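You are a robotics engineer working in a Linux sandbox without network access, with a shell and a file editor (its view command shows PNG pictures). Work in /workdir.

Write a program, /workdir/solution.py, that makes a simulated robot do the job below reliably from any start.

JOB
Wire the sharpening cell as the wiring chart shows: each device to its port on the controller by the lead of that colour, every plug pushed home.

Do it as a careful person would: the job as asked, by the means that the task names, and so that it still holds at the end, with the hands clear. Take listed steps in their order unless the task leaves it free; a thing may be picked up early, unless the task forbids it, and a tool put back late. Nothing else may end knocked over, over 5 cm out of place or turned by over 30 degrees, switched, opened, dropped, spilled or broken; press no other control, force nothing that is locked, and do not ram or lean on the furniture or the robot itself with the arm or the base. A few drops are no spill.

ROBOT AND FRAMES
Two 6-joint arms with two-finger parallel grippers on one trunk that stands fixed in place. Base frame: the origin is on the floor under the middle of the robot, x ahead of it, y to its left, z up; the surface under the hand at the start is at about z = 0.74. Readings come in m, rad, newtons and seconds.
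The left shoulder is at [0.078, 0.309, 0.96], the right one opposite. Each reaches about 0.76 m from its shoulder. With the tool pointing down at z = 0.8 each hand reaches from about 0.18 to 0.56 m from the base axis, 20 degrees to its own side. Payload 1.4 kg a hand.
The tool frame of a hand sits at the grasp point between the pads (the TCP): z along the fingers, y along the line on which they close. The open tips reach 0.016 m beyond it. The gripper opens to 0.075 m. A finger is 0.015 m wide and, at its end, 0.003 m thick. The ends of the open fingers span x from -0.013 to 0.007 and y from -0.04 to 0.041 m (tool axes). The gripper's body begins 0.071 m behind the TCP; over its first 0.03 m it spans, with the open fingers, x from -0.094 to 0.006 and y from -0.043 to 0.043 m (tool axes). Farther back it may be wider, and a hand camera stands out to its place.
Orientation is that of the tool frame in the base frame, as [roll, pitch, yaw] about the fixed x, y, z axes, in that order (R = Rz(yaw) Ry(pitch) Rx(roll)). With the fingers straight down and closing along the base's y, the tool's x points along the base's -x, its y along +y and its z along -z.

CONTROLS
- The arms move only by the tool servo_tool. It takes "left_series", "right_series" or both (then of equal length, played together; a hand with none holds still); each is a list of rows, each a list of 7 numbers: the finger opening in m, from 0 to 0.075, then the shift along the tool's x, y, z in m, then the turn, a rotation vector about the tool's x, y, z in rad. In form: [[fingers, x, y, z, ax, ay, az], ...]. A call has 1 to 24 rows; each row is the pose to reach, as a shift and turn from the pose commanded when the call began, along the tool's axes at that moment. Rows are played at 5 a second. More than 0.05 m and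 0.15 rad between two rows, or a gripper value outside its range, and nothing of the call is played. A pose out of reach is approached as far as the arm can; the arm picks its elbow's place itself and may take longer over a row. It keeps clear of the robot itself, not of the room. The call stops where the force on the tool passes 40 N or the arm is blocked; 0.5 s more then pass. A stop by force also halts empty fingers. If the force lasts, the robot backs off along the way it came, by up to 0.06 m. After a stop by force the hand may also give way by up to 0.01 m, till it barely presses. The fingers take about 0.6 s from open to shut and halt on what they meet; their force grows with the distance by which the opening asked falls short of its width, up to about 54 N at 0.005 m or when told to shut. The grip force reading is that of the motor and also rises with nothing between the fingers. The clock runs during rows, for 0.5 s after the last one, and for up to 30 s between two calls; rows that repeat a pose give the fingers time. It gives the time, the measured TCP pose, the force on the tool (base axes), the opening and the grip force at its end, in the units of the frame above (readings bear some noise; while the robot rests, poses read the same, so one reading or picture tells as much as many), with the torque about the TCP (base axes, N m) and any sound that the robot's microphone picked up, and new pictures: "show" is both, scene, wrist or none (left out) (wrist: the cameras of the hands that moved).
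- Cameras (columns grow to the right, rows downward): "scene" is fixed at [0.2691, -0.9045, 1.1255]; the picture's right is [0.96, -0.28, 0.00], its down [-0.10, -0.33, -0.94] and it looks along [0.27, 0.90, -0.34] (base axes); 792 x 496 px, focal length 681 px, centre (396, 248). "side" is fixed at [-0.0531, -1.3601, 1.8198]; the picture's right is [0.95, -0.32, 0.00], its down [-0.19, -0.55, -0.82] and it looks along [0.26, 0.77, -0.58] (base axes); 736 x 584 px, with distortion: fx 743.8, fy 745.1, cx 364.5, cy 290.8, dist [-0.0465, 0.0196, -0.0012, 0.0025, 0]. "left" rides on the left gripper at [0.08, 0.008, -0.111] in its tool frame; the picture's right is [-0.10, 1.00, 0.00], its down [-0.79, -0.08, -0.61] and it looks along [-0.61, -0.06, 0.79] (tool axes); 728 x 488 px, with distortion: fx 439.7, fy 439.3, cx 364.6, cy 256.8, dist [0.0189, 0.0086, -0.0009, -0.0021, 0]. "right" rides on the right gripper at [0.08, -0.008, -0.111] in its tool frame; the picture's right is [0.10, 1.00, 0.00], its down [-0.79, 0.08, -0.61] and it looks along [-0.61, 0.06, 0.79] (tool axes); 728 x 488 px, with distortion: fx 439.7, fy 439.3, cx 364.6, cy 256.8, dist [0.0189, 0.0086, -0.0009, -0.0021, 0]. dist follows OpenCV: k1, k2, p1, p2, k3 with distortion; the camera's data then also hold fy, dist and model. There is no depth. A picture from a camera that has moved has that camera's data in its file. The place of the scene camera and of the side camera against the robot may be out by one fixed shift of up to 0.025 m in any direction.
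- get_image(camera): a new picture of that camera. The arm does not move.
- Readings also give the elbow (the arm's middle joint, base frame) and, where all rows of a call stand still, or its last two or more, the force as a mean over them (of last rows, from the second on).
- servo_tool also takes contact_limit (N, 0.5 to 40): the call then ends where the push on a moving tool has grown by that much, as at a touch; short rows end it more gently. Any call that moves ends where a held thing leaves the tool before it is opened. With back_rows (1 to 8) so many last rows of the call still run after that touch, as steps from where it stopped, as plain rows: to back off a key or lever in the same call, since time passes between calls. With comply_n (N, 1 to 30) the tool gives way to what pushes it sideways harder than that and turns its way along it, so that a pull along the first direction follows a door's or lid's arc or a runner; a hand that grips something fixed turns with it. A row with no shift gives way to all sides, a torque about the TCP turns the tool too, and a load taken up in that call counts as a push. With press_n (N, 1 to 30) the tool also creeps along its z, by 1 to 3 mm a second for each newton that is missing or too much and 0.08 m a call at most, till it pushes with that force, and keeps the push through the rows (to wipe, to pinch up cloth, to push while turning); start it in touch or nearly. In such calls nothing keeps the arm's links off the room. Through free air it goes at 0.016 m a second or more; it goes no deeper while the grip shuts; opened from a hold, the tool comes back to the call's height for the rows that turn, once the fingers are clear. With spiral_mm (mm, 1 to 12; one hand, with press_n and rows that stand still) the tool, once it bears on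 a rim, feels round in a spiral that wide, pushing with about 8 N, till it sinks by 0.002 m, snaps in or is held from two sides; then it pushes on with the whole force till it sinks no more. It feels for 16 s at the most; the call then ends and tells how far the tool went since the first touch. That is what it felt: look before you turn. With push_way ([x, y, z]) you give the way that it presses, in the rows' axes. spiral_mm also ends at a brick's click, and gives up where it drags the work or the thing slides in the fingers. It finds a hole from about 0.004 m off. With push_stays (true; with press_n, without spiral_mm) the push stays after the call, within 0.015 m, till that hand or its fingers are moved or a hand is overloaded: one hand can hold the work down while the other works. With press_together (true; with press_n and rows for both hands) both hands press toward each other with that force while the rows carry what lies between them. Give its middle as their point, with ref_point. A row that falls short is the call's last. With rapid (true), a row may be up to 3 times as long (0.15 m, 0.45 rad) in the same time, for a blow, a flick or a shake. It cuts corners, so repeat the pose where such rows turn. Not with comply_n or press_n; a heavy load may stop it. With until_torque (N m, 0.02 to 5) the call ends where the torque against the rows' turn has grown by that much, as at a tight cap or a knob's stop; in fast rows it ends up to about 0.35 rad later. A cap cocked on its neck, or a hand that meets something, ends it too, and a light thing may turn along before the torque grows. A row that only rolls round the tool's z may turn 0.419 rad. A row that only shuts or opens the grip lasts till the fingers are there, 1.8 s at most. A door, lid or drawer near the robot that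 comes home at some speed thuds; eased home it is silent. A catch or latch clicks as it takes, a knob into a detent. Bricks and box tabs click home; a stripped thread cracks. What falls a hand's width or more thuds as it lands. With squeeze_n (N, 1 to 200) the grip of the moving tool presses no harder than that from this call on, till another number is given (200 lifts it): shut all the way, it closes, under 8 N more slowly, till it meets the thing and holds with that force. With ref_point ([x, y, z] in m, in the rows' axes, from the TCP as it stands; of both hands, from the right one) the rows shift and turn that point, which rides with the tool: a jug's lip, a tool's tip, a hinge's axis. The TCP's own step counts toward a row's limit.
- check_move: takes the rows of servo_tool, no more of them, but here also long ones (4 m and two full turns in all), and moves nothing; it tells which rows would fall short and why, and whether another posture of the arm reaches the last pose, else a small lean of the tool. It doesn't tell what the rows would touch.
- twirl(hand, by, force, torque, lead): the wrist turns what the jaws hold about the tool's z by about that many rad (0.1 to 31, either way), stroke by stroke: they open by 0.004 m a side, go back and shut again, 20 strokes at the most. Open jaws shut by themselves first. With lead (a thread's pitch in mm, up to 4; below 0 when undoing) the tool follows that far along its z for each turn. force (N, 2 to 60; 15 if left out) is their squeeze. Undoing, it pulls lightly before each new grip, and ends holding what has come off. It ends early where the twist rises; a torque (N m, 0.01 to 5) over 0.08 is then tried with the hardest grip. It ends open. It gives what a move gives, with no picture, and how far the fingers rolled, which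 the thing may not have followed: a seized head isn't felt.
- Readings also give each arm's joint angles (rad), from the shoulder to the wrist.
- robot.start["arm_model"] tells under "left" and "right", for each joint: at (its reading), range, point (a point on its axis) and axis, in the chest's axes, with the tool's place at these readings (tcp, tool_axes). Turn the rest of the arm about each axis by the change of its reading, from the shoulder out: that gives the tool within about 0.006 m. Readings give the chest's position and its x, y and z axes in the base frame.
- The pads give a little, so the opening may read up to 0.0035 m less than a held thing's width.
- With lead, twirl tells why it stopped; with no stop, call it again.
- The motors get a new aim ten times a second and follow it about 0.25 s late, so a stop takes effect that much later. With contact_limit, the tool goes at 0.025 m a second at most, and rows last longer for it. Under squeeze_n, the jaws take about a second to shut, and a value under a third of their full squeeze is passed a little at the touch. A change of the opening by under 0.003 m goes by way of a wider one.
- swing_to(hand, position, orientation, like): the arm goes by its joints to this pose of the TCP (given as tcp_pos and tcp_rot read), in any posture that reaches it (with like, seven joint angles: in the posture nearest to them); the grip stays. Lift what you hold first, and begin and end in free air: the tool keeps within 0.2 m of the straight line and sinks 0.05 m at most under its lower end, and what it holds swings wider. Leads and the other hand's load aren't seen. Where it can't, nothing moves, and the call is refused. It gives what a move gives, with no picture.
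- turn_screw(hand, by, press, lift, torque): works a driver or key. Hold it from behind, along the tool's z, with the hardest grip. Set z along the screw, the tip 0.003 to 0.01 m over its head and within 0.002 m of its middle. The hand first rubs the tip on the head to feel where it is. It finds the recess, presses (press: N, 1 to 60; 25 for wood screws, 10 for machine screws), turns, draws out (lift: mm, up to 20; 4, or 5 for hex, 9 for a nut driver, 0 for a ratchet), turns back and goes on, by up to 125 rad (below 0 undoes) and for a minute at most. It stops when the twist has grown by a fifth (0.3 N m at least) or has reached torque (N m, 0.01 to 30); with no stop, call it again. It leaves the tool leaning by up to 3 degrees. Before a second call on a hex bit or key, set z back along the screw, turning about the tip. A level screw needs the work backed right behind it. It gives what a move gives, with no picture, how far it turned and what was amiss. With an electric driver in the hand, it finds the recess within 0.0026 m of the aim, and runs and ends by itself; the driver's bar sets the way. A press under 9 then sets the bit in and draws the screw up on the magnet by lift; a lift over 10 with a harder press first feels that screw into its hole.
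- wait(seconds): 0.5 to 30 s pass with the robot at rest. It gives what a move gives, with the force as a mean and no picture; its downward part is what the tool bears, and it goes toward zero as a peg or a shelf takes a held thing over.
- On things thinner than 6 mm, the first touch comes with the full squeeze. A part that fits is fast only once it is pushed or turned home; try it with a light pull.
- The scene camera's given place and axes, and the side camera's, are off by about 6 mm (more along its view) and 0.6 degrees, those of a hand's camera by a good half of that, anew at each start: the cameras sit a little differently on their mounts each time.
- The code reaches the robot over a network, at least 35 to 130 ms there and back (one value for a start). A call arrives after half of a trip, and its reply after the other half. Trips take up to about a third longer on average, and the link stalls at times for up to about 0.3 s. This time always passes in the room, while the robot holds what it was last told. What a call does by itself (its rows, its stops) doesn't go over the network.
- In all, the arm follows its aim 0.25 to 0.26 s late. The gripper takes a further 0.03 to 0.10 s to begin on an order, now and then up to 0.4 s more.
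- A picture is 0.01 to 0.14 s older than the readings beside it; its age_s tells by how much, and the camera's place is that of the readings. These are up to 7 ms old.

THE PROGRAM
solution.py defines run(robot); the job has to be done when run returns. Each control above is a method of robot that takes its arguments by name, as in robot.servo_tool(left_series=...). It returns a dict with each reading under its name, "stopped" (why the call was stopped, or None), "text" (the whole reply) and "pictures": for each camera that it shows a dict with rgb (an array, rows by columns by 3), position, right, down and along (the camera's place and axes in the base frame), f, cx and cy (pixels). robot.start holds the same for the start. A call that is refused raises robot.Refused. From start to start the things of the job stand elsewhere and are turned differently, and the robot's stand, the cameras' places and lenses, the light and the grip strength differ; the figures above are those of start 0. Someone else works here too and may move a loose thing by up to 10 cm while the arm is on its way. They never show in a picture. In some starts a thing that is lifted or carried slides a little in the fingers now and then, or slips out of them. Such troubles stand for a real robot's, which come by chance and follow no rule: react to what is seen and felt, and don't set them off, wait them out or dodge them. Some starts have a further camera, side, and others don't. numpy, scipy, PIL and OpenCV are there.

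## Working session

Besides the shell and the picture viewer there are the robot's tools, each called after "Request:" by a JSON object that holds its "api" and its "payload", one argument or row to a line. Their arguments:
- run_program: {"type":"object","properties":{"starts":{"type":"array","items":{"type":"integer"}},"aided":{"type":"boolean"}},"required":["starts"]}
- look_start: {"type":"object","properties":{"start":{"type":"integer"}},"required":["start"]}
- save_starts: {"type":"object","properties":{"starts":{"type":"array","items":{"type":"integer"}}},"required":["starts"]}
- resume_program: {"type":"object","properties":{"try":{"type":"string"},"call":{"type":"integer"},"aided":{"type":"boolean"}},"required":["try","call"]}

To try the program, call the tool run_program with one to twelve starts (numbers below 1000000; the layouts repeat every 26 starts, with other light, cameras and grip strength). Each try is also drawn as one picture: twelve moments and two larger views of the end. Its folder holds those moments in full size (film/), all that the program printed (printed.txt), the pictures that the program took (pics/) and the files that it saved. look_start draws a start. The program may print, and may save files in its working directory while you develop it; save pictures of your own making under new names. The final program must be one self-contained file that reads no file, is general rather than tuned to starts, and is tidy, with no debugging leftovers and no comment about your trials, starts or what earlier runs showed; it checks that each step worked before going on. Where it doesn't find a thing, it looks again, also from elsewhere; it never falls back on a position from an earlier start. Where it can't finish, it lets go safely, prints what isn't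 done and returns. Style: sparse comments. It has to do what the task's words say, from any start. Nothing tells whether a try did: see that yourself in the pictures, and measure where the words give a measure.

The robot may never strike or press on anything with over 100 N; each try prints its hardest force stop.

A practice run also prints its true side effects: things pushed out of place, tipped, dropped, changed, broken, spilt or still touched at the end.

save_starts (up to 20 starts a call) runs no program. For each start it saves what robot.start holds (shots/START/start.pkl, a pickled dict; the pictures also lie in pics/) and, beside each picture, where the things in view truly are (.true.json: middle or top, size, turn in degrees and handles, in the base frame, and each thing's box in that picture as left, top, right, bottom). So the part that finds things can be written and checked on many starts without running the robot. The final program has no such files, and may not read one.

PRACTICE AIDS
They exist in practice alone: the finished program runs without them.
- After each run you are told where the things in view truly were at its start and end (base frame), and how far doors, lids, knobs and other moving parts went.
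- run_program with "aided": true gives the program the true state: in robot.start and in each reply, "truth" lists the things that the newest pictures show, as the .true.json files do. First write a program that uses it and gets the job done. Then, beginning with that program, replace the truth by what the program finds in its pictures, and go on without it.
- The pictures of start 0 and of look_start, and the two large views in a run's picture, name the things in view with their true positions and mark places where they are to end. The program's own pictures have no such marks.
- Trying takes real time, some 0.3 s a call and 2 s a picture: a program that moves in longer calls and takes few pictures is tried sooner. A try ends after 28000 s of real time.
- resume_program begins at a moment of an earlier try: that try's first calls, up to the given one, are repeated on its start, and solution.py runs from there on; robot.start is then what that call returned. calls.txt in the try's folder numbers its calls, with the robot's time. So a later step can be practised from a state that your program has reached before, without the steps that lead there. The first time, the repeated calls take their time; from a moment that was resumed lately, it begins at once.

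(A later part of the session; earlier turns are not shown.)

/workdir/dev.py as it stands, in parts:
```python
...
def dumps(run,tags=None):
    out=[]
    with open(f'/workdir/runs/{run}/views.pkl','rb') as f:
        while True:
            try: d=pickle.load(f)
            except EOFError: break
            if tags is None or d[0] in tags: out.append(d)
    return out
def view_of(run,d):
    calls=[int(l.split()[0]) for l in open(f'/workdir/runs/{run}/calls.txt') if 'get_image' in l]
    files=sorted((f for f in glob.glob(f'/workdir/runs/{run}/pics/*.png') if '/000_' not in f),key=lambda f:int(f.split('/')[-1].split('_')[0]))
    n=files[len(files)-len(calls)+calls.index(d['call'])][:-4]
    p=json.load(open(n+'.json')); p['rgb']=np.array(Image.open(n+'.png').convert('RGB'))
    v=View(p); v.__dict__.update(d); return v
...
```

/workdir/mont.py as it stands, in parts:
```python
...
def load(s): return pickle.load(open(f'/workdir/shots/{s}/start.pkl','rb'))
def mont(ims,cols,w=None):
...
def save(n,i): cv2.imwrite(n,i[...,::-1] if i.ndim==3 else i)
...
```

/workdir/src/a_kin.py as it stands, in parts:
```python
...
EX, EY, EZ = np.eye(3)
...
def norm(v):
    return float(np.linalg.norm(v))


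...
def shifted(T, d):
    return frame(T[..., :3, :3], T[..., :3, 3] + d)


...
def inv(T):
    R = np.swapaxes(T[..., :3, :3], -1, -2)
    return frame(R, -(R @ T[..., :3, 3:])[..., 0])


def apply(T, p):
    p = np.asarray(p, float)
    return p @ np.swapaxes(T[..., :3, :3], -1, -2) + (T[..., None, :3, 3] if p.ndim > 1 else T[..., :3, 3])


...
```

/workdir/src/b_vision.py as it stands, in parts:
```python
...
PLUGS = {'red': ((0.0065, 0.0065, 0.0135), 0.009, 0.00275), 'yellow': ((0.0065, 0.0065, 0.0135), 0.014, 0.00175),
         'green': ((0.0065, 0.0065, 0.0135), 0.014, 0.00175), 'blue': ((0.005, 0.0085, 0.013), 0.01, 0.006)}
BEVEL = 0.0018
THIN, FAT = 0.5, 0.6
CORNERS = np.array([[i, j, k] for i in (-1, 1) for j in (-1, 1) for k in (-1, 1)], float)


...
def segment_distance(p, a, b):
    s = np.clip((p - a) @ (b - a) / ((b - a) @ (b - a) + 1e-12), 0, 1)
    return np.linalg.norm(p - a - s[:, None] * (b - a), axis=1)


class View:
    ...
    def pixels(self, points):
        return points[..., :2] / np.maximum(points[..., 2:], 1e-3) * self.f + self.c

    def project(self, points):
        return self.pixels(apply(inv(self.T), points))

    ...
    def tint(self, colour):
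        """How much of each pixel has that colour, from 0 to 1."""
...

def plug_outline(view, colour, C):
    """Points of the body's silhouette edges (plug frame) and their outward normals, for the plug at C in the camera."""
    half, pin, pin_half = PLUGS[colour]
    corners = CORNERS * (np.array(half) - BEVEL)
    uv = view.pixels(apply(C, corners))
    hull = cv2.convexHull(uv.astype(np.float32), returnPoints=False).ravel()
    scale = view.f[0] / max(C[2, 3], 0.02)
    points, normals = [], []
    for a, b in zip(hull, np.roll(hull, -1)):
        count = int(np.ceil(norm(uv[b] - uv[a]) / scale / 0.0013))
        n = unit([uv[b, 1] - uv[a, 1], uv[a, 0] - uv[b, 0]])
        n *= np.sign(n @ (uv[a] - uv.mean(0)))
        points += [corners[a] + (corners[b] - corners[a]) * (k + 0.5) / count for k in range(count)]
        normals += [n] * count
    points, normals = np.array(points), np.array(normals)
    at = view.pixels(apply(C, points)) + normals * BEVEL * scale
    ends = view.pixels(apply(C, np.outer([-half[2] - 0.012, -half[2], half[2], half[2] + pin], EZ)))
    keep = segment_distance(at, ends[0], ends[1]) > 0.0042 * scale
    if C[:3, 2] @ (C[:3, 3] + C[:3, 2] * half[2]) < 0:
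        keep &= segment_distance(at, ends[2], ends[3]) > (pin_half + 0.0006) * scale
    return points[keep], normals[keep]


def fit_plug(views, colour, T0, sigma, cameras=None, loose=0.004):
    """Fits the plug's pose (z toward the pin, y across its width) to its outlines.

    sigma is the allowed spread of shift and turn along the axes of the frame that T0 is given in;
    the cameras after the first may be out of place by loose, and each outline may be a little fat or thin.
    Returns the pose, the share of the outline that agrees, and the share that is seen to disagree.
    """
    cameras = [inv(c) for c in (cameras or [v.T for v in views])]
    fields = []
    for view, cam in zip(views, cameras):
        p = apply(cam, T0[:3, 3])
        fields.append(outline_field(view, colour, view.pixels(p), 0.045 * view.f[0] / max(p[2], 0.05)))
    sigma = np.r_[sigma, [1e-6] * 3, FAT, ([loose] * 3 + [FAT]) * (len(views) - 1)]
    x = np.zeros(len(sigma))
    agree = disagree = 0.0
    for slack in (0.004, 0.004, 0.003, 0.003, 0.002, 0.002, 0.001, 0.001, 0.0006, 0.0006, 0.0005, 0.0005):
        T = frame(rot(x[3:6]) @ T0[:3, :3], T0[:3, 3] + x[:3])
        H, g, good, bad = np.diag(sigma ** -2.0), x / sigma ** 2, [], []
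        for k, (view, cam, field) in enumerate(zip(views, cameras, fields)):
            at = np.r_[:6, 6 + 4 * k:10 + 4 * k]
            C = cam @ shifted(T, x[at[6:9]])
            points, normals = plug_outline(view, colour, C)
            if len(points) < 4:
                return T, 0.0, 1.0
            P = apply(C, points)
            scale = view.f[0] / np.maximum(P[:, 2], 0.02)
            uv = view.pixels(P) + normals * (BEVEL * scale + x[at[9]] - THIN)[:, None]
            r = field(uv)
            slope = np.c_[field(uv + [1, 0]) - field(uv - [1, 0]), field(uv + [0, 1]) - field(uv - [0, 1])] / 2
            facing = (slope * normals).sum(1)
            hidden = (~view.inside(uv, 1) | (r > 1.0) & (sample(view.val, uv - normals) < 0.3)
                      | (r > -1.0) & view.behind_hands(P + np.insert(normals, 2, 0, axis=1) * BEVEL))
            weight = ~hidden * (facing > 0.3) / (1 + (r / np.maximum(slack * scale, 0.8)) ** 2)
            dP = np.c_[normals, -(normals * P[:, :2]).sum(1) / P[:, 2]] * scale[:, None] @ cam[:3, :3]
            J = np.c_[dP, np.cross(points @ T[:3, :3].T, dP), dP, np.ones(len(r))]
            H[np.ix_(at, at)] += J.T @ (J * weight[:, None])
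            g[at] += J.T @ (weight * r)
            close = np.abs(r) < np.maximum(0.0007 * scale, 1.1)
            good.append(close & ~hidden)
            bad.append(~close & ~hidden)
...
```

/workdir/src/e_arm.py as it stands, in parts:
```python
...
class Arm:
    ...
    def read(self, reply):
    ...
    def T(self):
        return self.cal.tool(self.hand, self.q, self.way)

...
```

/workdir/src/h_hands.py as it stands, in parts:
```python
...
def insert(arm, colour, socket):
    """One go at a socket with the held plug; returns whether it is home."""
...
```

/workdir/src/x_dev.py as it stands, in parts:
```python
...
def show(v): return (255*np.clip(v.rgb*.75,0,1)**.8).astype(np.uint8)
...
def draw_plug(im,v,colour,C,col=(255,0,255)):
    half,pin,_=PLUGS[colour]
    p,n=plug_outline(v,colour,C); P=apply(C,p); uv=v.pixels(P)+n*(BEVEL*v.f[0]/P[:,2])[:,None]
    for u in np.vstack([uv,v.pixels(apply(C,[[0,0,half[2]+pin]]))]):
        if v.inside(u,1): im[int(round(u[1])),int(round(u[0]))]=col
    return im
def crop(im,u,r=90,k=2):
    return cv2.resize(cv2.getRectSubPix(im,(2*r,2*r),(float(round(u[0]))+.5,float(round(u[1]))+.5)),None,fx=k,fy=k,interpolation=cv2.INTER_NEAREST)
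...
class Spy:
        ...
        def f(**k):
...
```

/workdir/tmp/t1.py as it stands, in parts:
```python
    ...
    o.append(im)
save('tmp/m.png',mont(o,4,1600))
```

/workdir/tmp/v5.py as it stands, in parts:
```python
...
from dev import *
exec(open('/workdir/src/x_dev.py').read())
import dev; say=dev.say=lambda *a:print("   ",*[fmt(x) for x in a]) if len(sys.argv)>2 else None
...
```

```bash
cd /workdir; cat > tmp/t2.py <<'E'
import pickle,numpy as np
rec=pickle.load(open('/workdir/runs/028_start2/rec.pkl','rb'))
for j in range(6):
    R=[r for r in rec if r[0]==j]; q0=R[0][2][j]; d0=R[0][3]
    print('joint',j)
    print(' aim ',' '.join('%5.1f'%((r[1][j]-q0)*1e3) for r in R))
    print(' q   ',' '.join('%5.1f'%((r[2][j]-q0)*1e3) for r in R))
    print(' diff',' '.join('%5.1f'%(r[3]-d0) for r in R))
    print(' oth ',' '.join('%5.1f'%(np.abs(np.delete(r[2]-R[0][2],j)).max()*1e3) for r in R))
E
python3 tmp/t2.py
```

```text
joint 0
 aim   -9.1  -1.1   0.9   2.9   4.9   6.9   8.9  10.9  12.9  14.9  16.9  18.9  20.9  22.9  24.9  26.9  28.9  30.9  32.9  34.9  28.9  26.9  24.9  22.9  20.9  18.9  16.9  14.9  12.9  10.9   8.9   6.9   4.9   2.9   0.9  -1.1  -3.1  -5.1
 q      0.0   1.6   1.6   2.9   3.5   5.0   5.1   5.7   6.1   6.5   8.6  10.5  12.6  15.6  17.1  21.6  21.7  24.2  25.8  26.0  24.7  24.2  24.5  21.5  20.7  20.2  19.5  19.3  18.7  16.1  14.5  11.9   9.8   7.6   6.4   5.8   4.4   2.4
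 diff   0.0  -1.8  -1.8  -3.0  -3.8  -5.1  -5.2  -5.7  -6.0  -6.1  -6.0  -5.9  -6.1  -6.7  -6.1  -6.6  -6.5  -6.0  -6.3  -6.3  -4.9  -4.3  -4.7  -1.8  -1.0  -0.6   0.1   0.1   0.4   0.5   0.1   0.2   0.1  -0.1  -0.2   0.0   0.2   0.5
 oth    0.0   0.2   0.2   0.2   0.4   0.4   0.8   0.7   0.8   0.9   1.6   1.6   1.9   2.0   1.8   2.3   2.4   2.2   2.5   2.7   2.9   2.9   2.8   3.6   3.7   3.4   2.8   3.6   3.0   3.2   3.6   3.8   3.9   4.8   4.6   4.6   4.5   4.6
joint 1
 aim  -33.2 -17.2 -13.2  -9.2  -5.2  -1.2   2.8   6.8  10.8  14.8  18.8  22.8  26.8  30.8  18.8  14.8  10.8   6.8   2.8  -1.2  -5.2  -9.2 -13.2 -17.2 -21.2 -25.2
 q      0.0   0.2   0.9   1.0   1.2   1.2   1.4   1.3   1.6   2.0   2.0   1.9   3.0   4.6   5.1   4.2   4.2   3.9   4.4   4.3   4.3   4.0   3.9   3.2   2.9   0.9
 diff   0.0  -0.8  -1.3  -1.5  -2.2  -2.5  -2.4  -2.1  -2.3  -2.8  -2.6  -3.3  -3.9  -3.5  -2.9  -2.5  -2.6  -2.1  -1.9  -1.1  -1.1  -0.9  -1.0  -0.5  -0.5  -0.4
 oth    0.0   7.9   9.2   9.1  12.9  12.8  12.9  12.5  12.7  12.8  12.8  14.1  13.1  13.7  12.5  13.6  12.9  13.3  13.1  13.3  13.3  13.2  13.2  12.9  12.8  13.0
joint 2
 aim    0.7  16.7  20.7  24.7  28.7  32.7  36.7  40.7  44.7  48.7  52.7  56.7  44.7  40.7  36.7  32.7  28.7  24.7  20.7  16.7  12.7   8.7
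 q      0.0   5.1  12.0  11.8  21.0  28.5  29.7  30.5  41.7  47.8  47.4  47.5  47.5  47.3  47.1  47.1  44.0  31.9  29.7  26.6  16.0  16.5
 diff   0.0   0.1  -0.0  -0.4   0.2   0.1  -0.2   0.0   0.2   0.5  -0.1   0.0   0.0   0.5   0.6   0.3   1.0   0.1   0.2   0.3   0.0   0.4
 oth    0.0   1.3   1.9   0.8   0.7   1.9   1.9   3.0   3.6   3.7   3.2   3.1   3.3   3.7   3.7   3.7   3.4   3.8   3.6   3.5   1.8   3.4
joint 3
 aim  -13.1   2.9   6.9  10.9  14.9  18.9  22.9  26.9  30.9  34.9  38.9  42.9  46.9  50.9  54.9  58.9  46.9  42.9  38.9  34.9  30.9  26.9  22.9  18.9  14.9  10.9   6.9   2.9  -1.1  -5.1
 q      0.0  -0.2  -0.1   3.2   3.2   9.1   8.7  14.5  15.4  24.9  26.2  26.0  26.0  38.3  43.4  44.9  45.1  45.1  45.1  44.4  44.4  33.4  33.2  33.2  22.7  22.6  15.7  14.4   2.5   0.8
 diff   0.0  -0.0  -0.1   0.0   0.2   0.4   0.9  -0.1   0.6   1.3   1.7   1.1   1.5   0.6   0.7   0.6   0.6   0.5   0.5   0.6   0.5   1.7   1.6   1.4   1.2   1.2   1.2   1.6   1.3   1.5
 oth    0.0   0.4   0.6   2.9   3.1   3.1   6.5   7.6   9.1  11.0  10.5  11.9  12.1  12.4  11.9  12.3  12.6  12.7  12.7  12.8  12.8  12.6  12.5  12.5  12.3  12.3  11.9  12.5  12.7  13.0
joint 4
 aim  -12.4   3.6   7.6  11.6  15.6  19.6  23.6  27.6  31.6  35.6  39.6  43.6  47.6  51.6  39.6  35.6  31.6  27.6  23.6  19.6  15.6  11.6   7.6   3.6  -0.4  -4.4
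 q      0.0   0.7   2.1   6.0   7.2   9.9  11.2  13.0  23.5  23.4  23.5  33.7  35.6  35.6  35.5  35.4  35.4  33.3  33.8  26.7  26.7  19.7  19.0   9.6   9.4   9.4
 diff   0.0  -3.0  -3.8  -0.7  -2.2  -2.4  -3.5  -4.7  -2.8  -4.5  -5.7  -3.5  -4.9  -6.2  -4.2  -1.9  -0.5  -2.2  -0.9  -1.1  -1.2  -2.6  -2.2  -4.7  -0.3  -0.7
 oth    0.0   0.9   0.6   3.7   5.1   5.5   5.1   5.3   5.2   5.1   5.3   5.5   5.6   5.5   5.4   5.7   5.7   7.2   9.0   7.2   7.3   7.7   7.5   7.6   7.3   7.4
joint 5
 aim  -14.1   5.9  10.9  15.9  20.9  25.9  30.9  35.9  40.9  45.9  50.9  55.9  40.9  35.9  30.9  25.9  20.9  15.9  10.9   5.9   0.9  -4.1
 q      0.0  -3.9   2.8   3.3   9.3  15.8  19.1  24.7  29.9  34.9  40.6  45.2  44.0  44.0  41.8  40.6  30.4  28.6  28.6  16.5  15.6   4.8
 diff   0.0  -0.1  -1.3  -2.7  -4.6  -7.2  -2.7  -5.3  -2.3  -0.2  -2.3   0.2  -8.1  -8.0   1.6   2.4  -0.7   0.0   0.3  -2.7  -1.1   1.0
 oth    0.0   1.4   0.5   0.4   0.8   1.2   1.1   1.2   1.3   1.2   1.3   1.3   1.7   1.7   1.5   1.4   1.4   1.4   1.6   1.6   1.7   1.9
```

```bash
cd /workdir && sed -n '114,121p;132,138p' runs/027_start1/calls.txt | cut -c1-400; ls runs/027_start1; grep -l "blocked" runs/*/log.txt; grep -h "blocked" runs/*/log.txt | head -20
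```

```text
114 171.0 s servo_tool
115 173.1 s servo_tool
116 175.1 s servo_tool
117 176.9 s servo_tool
118 179.2 s servo_tool
119 180.0 s servo_tool
120 180.9 s servo_tool
121 182.5 s servo_tool
132 194.1 s servo_tool
133 196.1 s servo_tool
134 198.1 s servo_tool
135 200.5 s servo_tool
136 204.1 s servo_tool
137 205.7 s servo_tool
138 207.5 s servo_tool
calls.txt
d0030_over.jpg
d0033_over.jpg
d0036_find.jpg
d0038_find.jpg
d0041_hover.jpg
d0043_low.jpg
d0049_hand.jpg
d0052_hand.jpg
d0058_take.jpg
d0060_take.jpg
d0073_hand.jpg
d0075_hand.jpg
d0079_take.jpg
d0081_take.jpg
d0091_hand.jpg
d0094_hand.jpg
d0105_hand.jpg
d0105_socket.jpg
d0123_hand.jpg
d0123_socket.jpg
film
film.png
log.txt
pics
printed.txt
s0033.pkl
s0091.pkl
s0141.pkl
solution.py
views.pkl
runs/018_start1/log.txt
runs/018_start2/log.txt
runs/021_start1/log.txt
runs/027_start1/log.txt
 391    ! servo_tool stopped in row 5 (left hand): the arm was blocked; the commanded pose is now the measured one {}
 392    ! servo_tool stopped in row 16 (left hand): the arm was blocked; the commanded pose is now the measured one {}
 393    ! servo_tool stopped in row 16 (left hand): the arm was blocked; the commanded pose is now the measured one {}
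 394    ! servo_tool stopped in row 16 (left hand): the arm was blocked; the commanded pose is now the measured one {}
 491    ! servo_tool stopped in row 6 (left hand): the arm was blocked; the commanded pose is now the measured one {'heard': 'snap'}
 504    ! servo_tool stopped in row 6 (right hand): the arm was blocked (hand on something outside); the commanded pose is now the measured one {}
 506    ! servo_tool stopped in row 15 (right hand): the arm was blocked (hand on something outside); the commanded pose is now the measured one {}
 527    ! servo_tool stopped in row 6 (right hand): the arm was blocked; the commanded pose is now the measured one {}
 529    ! servo_tool stopped in row 10 (right hand): the arm was blocked; the commanded pose is now the measured one {}
 559    ! servo_tool stopped in row 6 (right hand): the arm was blocked; the commanded pose is now the measured one {}
 561    ! servo_tool stopped in row 10 (right hand): the arm was blocked; the commanded pose is now the measured one {}
 563    ! servo_tool stopped in row 11 (right hand): the arm was blocked; the commanded pose is now the measured one {}
 581    ! servo_tool stopped in row 6 (right hand): the arm was blocked; the commanded pose is now the measured one {}
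 583    ! servo_tool stopped in row 10 (right hand): the arm was blocked; the commanded pose is now the measured one {}
 585    ! servo_tool stopped in row 11 (right hand): the arm was blocked; the commanded pose is now the measured one {}
 603    ! servo_tool stopped in row 6 (right hand): the arm was blocked; the commanded pose is now the measured one {}
 605    ! servo_tool stopped in row 10 (right hand): the arm was blocked; the commanded pose is now the measured one {}
 607    ! servo_tool stopped in row 12 (right hand): the arm was blocked; the commanded pose is now the measured one {}
 725    ! servo_tool stopped in row 6 (left hand): the arm was blocked; the commanded pose is now the measured one {}
 727    ! servo_tool stopped in row 11 (left hand): the arm was blocked; the commanded pose is now the measured one {}
```

```bash
cd /workdir && grep -hE "insert |push |lower |press" runs/018*/log.txt runs/021*/log.txt runs/017*/log.txt | cut -c1-220 | head -70
```

```text
 130 insert green 2 right 0.11
 140 press 2 -2.14 (-1.6 -1.4 8.0)
 141 press 4 -2.43 (-0.9 -1.3 10.3)
 143 press 7 -2.62 (-1.2 -1.7 15.5)
 144 press 10 -2.79 (-0.6 -1.0 16.0)
 145 press 13 -3.30 (-1.3 -1.7 19.7)
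 146 press 16 -3.62 (-1.4 -1.0 21.3)
 147 press 20 -3.60 (-0.7 -1.7 20.7)
 148 press 24 -3.73 (-0.4 -0.5 21.0)
 149 press 28 -3.73 (-1.4 -1.2 20.4)
 160 press 2 43.68 (1.9 2.2 -1.1)
 161 press 4 50.15 (2.2 2.2 -0.6)
 174 press 2 49.47 (2.1 1.9 -1.0)
 175 press 4 53.45 (1.7 1.3 0.6)
 188 press 2 44.84 (1.3 2.8 -2.0)
 189 press 4 49.50 (2.6 2.7 0.4)
 201 press 2 48.16 (1.8 3.1 -1.2)
 202 press 4 53.06 (1.9 2.6 -0.6)
 215 press 2 45.26 (2.1 0.6 -0.6)
 216 press 4 50.66 (2.7 1.5 -0.4)
 229 press 2 47.37 (2.0 1.8 -0.7)
 230 press 4 52.42 (1.6 2.6 -0.8)
 243 press 2 46.06 (2.4 2.2 -0.3)
 244 press 4 51.34 (2.0 2.1 0.0)
  72 insert green 2 left 0.22
  85 press 2 -3.30 (-0.2 1.1 5.5)
  86 press 4 -7.12 (0.4 -0.2 5.8)
  88 press 7 -9.74 (-0.9 1.3 11.0)
  89 press 10 -14.45 (-1.4 0.6 13.1)
  90 press 10 -14.58 (-2.4 2.3 16.4)
 147 insert yellow 3 left 0.12
 158 press 2 -2.86 (-0.1 0.0 3.2)
 159 press 4 -6.83 (-0.6 0.2 4.6)
 161 press 7 -9.72 (-0.2 0.5 9.8)
 162 press 10 -14.47 (-0.7 1.5 11.8)
 163 press 10 -14.63 (-1.4 -0.4 14.2)
 222 insert blue CAM right 0.21
 235 press 2 -4.53 (-0.6 1.1 6.6)
 236 press 4 -5.50 (-1.0 -0.9 8.4)
 238 press 7 -6.68 (-0.6 -0.9 11.2)
 239 press 10 -11.90 (0.4 1.1 11.4)
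 240 press 13 -17.19 (0.5 0.7 15.4)
 241 press 10 -16.50 (-0.9 -0.1 15.6)
 301 insert red MOTOR left 0.28
 314 press 2 -0.63 (-0.5 0.6 2.3)
 315 press 4 -2.31 (-0.6 0.5 6.0)
 325 press 2 -1.70 (-0.9 -0.2 3.9)
 326 press 4 -3.73 (0.2 0.5 6.2)
 337 press 2 -2.58 (-0.5 0.3 3.3)
 338 press 4 -4.97 (-1.6 2.8 5.6)
 349 press 2 -2.47 (-0.1 1.4 6.2)
 350 press 4 -2.98 (-0.2 -0.4 8.3)
 361 press 2 -4.78 (-0.6 1.3 4.6)
 362 press 4 -5.05 (-0.1 0.4 9.3)
 373 press 2 -4.58 (0.1 0.1 3.0)
 374 press 4 -6.94 (-0.9 1.8 5.5)
 385 press 2 -5.19 (-0.7 1.2 4.9)
 386 press 4 -5.78 (0.1 0.9 8.6)
 388 press 7 -6.97 (-1.0 0.7 11.9)
 389 press 10 -7.43 (-1.2 1.3 13.9)
 390 press 13 -8.04 (-1.2 1.1 16.5)
 391 press 16 -3.70 (-0.7 0.9 2.8)
 392 press 20 -3.97 (-1.0 0.9 3.3)
 393 press 24 -3.42 (-0.6 1.2 2.6)
 394 press 28 -3.61 (-0.5 1.0 2.9)
 405 press 2 -4.86 (-0.3 -1.0 9.4)
 406 press 4 -5.35 (-0.7 -0.2 9.7)
 474 insert red MOTOR left 0.64
 487 press 2 -1.70 (-1.7 1.3 4.6)
 488 press 4 -3.42 (-2.7 1.7 6.0)
```

```bash
cd /workdir && cat > tmp/t3.py <<'E'
import sys; sys.path.insert(0,'/workdir')
from dev import *
import pickle,os
for run in sorted(os.listdir('runs')):
    if not os.path.exists(f'runs/{run}/views.pkl'): continue
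    try:
        D=dumps(run)
        from collections import Counter
        print(run,dict(Counter((d[0],d[1][0]) for d in D if d[0] in('low','take','hand'))))
    except Exception as e: print(run,e)
E
python3 tmp/t3.py
```

```text
017_start1 {('hand', 'g'): 4}
018_start0 {('low', 'g'): 3, ('hand', 'g'): 26, ('take', 'g'): 6, ('low', 'y'): 4, ('hand', 'y'): 6, ('take', 'y'): 6, ('low', 'b'): 3, ('hand', 'b'): 6, ('take', 'b'): 6, ('low', 'r'): 1}
018_start1 {('low', 'g'): 1, ('hand', 'g'): 7, ('take', 'g'): 2, ('low', 'y'): 2, ('hand', 'y'): 7, ('take', 'y'): 2, ('low', 'b'): 1, ('hand', 'b'): 7, ('take', 'b'): 2, ('low', 'r'): 2, ('hand', 'r'): 29, ('take', 'r'): 4}
018_start2 {('low', 'g'): 1, ('hand', 'g'): 7, ('take', 'g'): 2, ('low', 'y'): 1, ('hand', 'y'): 28, ('take', 'y'): 2, ('low', 'b'): 1, ('hand', 'b'): 27, ('take', 'b'): 2, ('low', 'r'): 2, ('hand', 'r'): 30, ('take', 'r'): 4}
019_start0 {('low', 'y'): 1, ('hand', 'y'): 2, ('take', 'y'): 2}
021_start0 {('low', 'g'): 2, ('hand', 'g'): 12, ('take', 'g'): 4, ('low', 'y'): 2, ('hand', 'y'): 12, ('take', 'y'): 4, ('low', 'b'): 2, ('hand', 'b'): 29, ('take', 'b'): 4, ('low', 'r'): 3, ('hand', 'r'): 12, ('take', 'r'): 6}
021_start1 {('low', 'g'): 2, ('hand', 'g'): 9, ('take', 'g'): 2, ('low', 'y'): 2, ('hand', 'y'): 18, ('take', 'y'): 4, ('low', 'b'): 3, ('hand', 'b'): 2, ('low', 'r'): 4, ('hand', 'r'): 22, ('take', 'r'): 10}
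021_start2 {('low', 'g'): 2, ('hand', 'g'): 17, ('take', 'g'): 6, ('low', 'y'): 2, ('hand', 'y'): 11, ('take', 'y'): 4, ('low', 'b'): 3, ('hand', 'b'): 10, ('take', 'b'): 6, ('low', 'r'): 2, ('hand', 'r'): 19, ('take', 'r'): 6}
021_start3 {('low', 'g'): 2, ('hand', 'g'): 12, ('take', 'g'): 4, ('low', 'y'): 3, ('hand', 'y'): 13, ('take', 'y'): 6, ('low', 'b'): 2, ('hand', 'b'): 14, ('take', 'b'): 6, ('low', 'r'): 2, ('hand', 'r'): 14, ('take', 'r'): 6}
022_start3 {('low', 'y'): 1, ('hand', 'y'): 2, ('take', 'y'): 2}
027_start1 {('low', 'g'): 1, ('hand', 'g'): 8, ('take', 'g'): 4}
027_start12 {('low', 'g'): 1, ('hand', 'g'): 10, ('take', 'g'): 6}
027_start2 {('low', 'y'): 1, ('hand', 'y'): 5, ('take', 'y'): 2}
```

```bash
cd /workdir && cp -r src old/src_027 && python3 - <<'E'
import re
s=open('src/b_vision.py').read()
a=s.index('def plug_outline'); b=s.index('def fit_plug')
new='''def plug_outline(view, colour, C):
    """The silhouette of a plug at C in the camera: points in the plug, outward normals, and radii round the points."""
    half, pin, pin_half = PLUGS[colour]
    corners = CORNERS * (np.array(half) - BEVEL)
    uv = view.pixels(apply(C, corners))
    hull = cv2.convexHull(uv.astype(np.float32), returnPoints=False).ravel()
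    scale = view.f[0] / max(C[2, 3], 0.02)
    sides = np.roll(uv[hull], -1, axis=0) - uv[hull]
    angles = np.arctan2(-sides[:, 0], sides[:, 1])
    rows = []
    for a, b, side, angle, before in zip(hull, np.roll(hull, -1), sides, angles, np.roll(angles, 1)):
        count, bend = int(np.ceil(norm(side) / scale / 0.0013)), (angle - before) % (2 * np.pi)
        rows += [[*corners[a] + (corners[b] - corners[a]) * (k + 0.5) / count, angle, BEVEL] for k in range(count)]
        rows += [[*corners[a], before + bend * share, BEVEL] for share in (0.2, 0.5, 0.8) if 0.6 < bend < 3]
    body = len(rows)
    ends = view.pixels(apply(C, np.outer([-half[2] - 0.012, -half[2], half[2], half[2] + pin], EZ)))
    along = np.arctan2(*(ends[2] - ends[1])[::-1])
    rows = np.array(rows + [[0, 0, -half[2] - behind, along + way * np.pi / 2, radius]
                            for behind, radius in BOOT for way in (-1, 1)])
    points, normals, radii = rows[:, :3], np.c_[np.cos(rows[:, 3]), np.sin(rows[:, 3])], rows[:, 4]
    at = view.pixels(apply(C, points)) + normals * (radii * scale)[:, None]
    keep = segment_distance(at, ends[0], ends[1]) > 0.0042 * scale
    keep[body:] = ((at[body:, None] - uv[hull]) * np.c_[np.cos(angles), np.sin(angles)]).sum(2).max(1) > 0.003 * scale
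    if C[:3, 2] @ (C[:3, 3] + C[:3, 2] * half[2]) < 0:
        keep &= segment_distance(at, ends[2], ends[3]) > (pin_half + 0.0006) * scale
    return points[keep], normals[keep], radii[keep]


def aligned(view, colour, P, reach):
    """Shifts a plug's pose across the line of sight to where the picture has the most of its outline."""
    C = inv(view.T) @ P
    points, normals, radii = plug_outline(view, colour, C)
    scale = view.scale(P[:3, 3])
    steps = np.arange(-reach, reach, 0.0007)
    shifts = np.stack(np.meshgrid(steps, steps), -1).reshape(-1, 1, 2)
    uv = view.pixels(apply(C, points)) + (normals * radii[:, None] + shifts) * scale
    inner, outer = (cv2.remap(view.tint(colour), (uv + normals * out * scale).astype(np.float32), None, cv2.INTER_LINEAR)
                    for out in (-0.001, 0.001))
    best = ((inner - outer).mean(1) - 0.04 * np.linalg.norm(shifts[:, 0], axis=1) / reach).argmax()
    return shifted(P, view.T[:3, :2] @ shifts[best, 0])


'''
s=s[:a]+new+s[b:]
s=s.replace("BEVEL = 0.0018\n","BEVEL = 0.0018\n# Distances behind the body, and the radius of the cable's boot there.\nBOOT = [(0.002, 0.0033), (0.004, 0.0031), (0.006, 0.0029), (0.008, 0.0027)]\n")
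s=s.replace("points, normals = plug_outline(view, colour, C)\n            if len","points, normals, radii = plug_outline(view, colour, C)\n            if len")
s=s.replace("normals * (BEVEL * scale + x[at[9]] - THIN)[:, None]","normals * (radii * scale + x[at[9]] - THIN)[:, None]")
s=s.replace("np.insert(normals, 2, 0, axis=1) * BEVEL))","np.insert(normals, 2, 0, axis=1) * radii[:, None]))")
open('src/b_vision.py','w').write(s)
s=open('src/x_dev.py').read()
s=s.replace("p,n=plug_outline(v,colour,C); P=apply(C,p); uv=v.pixels(P)+n*(BEVEL*v.f[0]/P[:,2])[:,None]","p,n,rad=plug_outline(v,colour,C); P=apply(C,p); uv=v.pixels(P)+n*(rad*v.f[0]/P[:,2])[:,None]")
open('src/x_dev.py','w').write(s)
E
cat > tmp/t4.py <<'E'
import sys; sys.path.insert(0,'/workdir')
from dev import *
exec(open('src/x_dev.py').read().split('VERBOSE')[0].replace("def say","def say_"))
o=[];res={}
for run in ['021_start0','021_start1','021_start2','021_start3','018_start0']:
    for d in dumps(run,['low']):
        v=view_of(run,d[3][0]); c=d[1]
        if v.hands is None: v.hands=np.zeros((0,4))
        P,a,b=fit_plug([v],c,v.T@v.fitted,[.004,.004,.002,.05,.05,.15])
        pts,n,r,w=v.res; sc=v.scale(P[:3,3])
        if a>.8:
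            for p,rr,ww in zip(pts,r,w):
                key='side'
                if p[0]==0 and p[1]==0: key='boot%.0f'%((-p[2]-PLUGS[c][0][2])*1e3)
                elif np.allclose(np.abs(p),np.array(PLUGS[c][0])-BEVEL): key='corner'+('F' if p[2]>0 else 'R')
                res.setdefault((c,key),[]).append(rr/sc*1e3)
        if sum(x[0]==c for x in o)<4: o.append((c,crop(draw_plug(show(v),v,c,v.fitted),np.clip(v.pixels(v.fitted[:3,3]),70,v.size-70),70,3)))
for k in sorted(res): print(k,len(res[k]),'%.2f %.2f'%(np.median(res[k]),np.std(res[k])))
save('tmp/m.png',mont([x[1] for x in sorted(o,key=lambda x:x[0])],4,1600))
E
python3 tmp/t4.py
```

```text
('blue', 'boot4') 4 -0.47 0.08
('blue', 'boot6') 10 -0.32 0.07
('blue', 'boot8') 15 -0.24 0.10
('blue', 'cornerF') 72 0.03 0.31
('blue', 'cornerR') 72 0.15 0.10
('blue', 'side') 487 0.01 0.18
('green', 'boot6') 1 -0.16 0.00
('green', 'boot8') 6 -0.43 0.83
('green', 'cornerF') 60 0.12 0.16
('green', 'cornerR') 57 0.02 0.48
('green', 'side') 416 -0.01 0.27
('red', 'boot4') 1 -0.36 0.00
('red', 'boot6') 8 -0.40 0.11
('red', 'boot8') 8 -0.31 0.15
('red', 'cornerF') 64 0.15 0.15
('red', 'cornerR') 63 0.09 0.17
('red', 'side') 479 -0.00 0.13
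('yellow', 'boot4') 2 -0.55 0.09
('yellow', 'boot6') 6 -0.37 0.09
('yellow', 'boot8') 6 -0.28 0.10
('yellow', 'cornerF') 78 0.14 0.16
('yellow', 'cornerR') 75 0.05 0.14
('yellow', 'side') 552 -0.01 0.13
```

View /workdir/tmp/m.png

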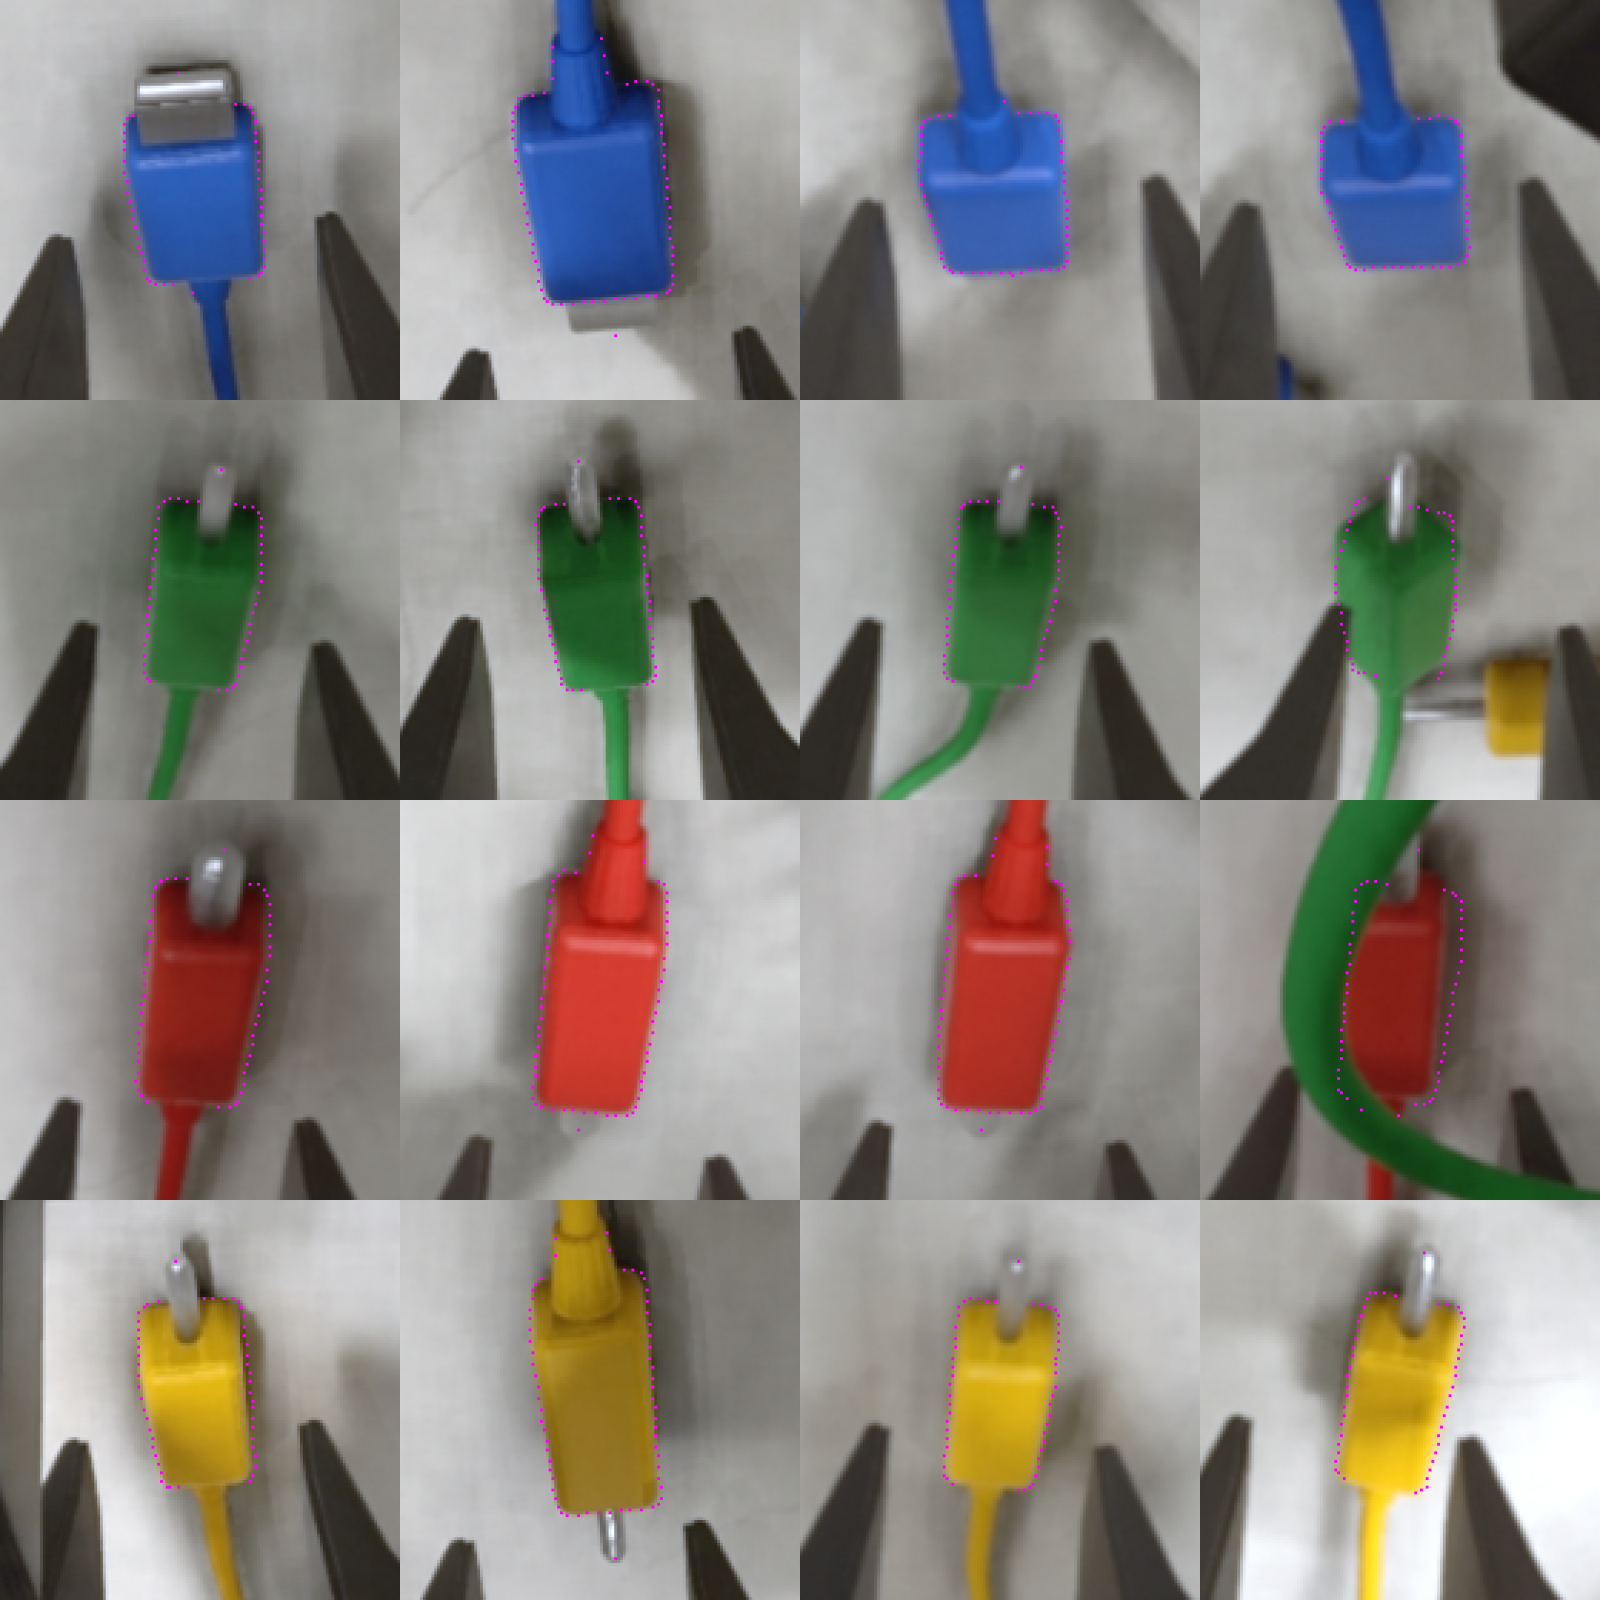

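```bash
cd /workdir && sed -i 's/^BOOT = .*/BOOT = [(0.002, 0.0039), (0.004, 0.0036), (0.006, 0.0033), (0.008, 0.003)]/; s/before + bend \* share, BEVEL\]/before + bend * share, 0.95 * BEVEL]/' src/b_vision.py && cat > tmp/t5.py <<'E'
import sys; sys.path.insert(0,'/workdir')
from dev import *
exec(open('src/x_dev.py').read().split('VERBOSE')[0].replace("def say","def say_"))
o=[];rng=np.random.default_rng(0);bad=0;n=0
for run in ['027_start1','027_start12','027_start2','021_start0','021_start1','021_start2','021_start3']:
    for d in dumps(run,['take']):
        v=view_of(run,d[3][0]); c=d[1]
        if v.hands is None: v.hands=np.zeros((0,4))
        P0=v.T@v.fitted; out=[]
        for k in range(5):
            Q=shifted(P0,v.T[:3,:2]@rng.uniform(-.008,.008,2)*(k>0))
            Q=aligned(v,c,Q,.016)
            P,a,b=fit_plug([v],c,Q,[.003]*3+[.05]*3)
            out.append(np.r_[v.project(P[:3,3])/v.scale(P0[:3,3])*1e3,a,b])
            if k==0: C=v.fitted
        out=np.array(out); sp=np.ptp(out[:,:2],axis=0).max(); mv=norm(out[0,:2]-v.project(P0[:3,3])/v.scale(P0[:3,3])*1e3)
        n+=1
        if sp>1 or mv>1.2 or out[0,3]>.3*out[0,2]:
            print(run,v.call,c,'spread %.1f moved %.1f agree %.2f %.2f'%(sp,mv,*out[0,2:]))
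            im=crop(draw_plug(show(v),v,c,C),np.clip(v.pixels(C[:3,3]),70,v.size-70),70,2); cv2.putText(im,run[:3]+run[9:]+' %d'%v.call,(4,16),0,.5,(255,0,255),1); o.append(im)
print(n)
save('tmp/m.png',mont(o[:25],5,1400))
E
time python3 tmp/t5.py
```

```text
027_start1 58 green spread 0.0 moved 7.1 agree 0.78 0.01
027_start1 60 green spread 0.0 moved 10.2 agree 0.73 0.03
027_start12 51 green spread 0.0 moved 0.1 agree 0.45 0.14
027_start12 54 green spread 0.0 moved 0.0 agree 0.45 0.14
021_start0 61 green spread 0.0 moved 2.0 agree 0.69 0.03
021_start0 277 yellow spread 0.1 moved 3.1 agree 0.72 0.06
021_start0 452 blue spread 2.1 moved 1.8 agree 0.63 0.20
021_start1 56 green spread 0.0 moved 2.2 agree 0.74 0.00
021_start1 196 yellow spread 0.0 moved 5.5 agree 0.65 0.01
021_start1 201 yellow spread 0.0 moved 5.2 agree 0.63 0.00
021_start1 601 red spread 0.1 moved 5.8 agree 0.83 0.00
021_start1 609 red spread 0.0 moved 1.9 agree 0.74 0.02
021_start2 437 blue spread 0.0 moved 1.7 agree 0.62 0.00
021_start2 530 blue spread 0.0 moved 3.8 agree 0.72 0.02
021_start2 535 blue spread 0.0 moved 2.1 agree 0.70 0.00
90
real	0m27.771s
user	0m28.719s
sys	0m1.054s
```

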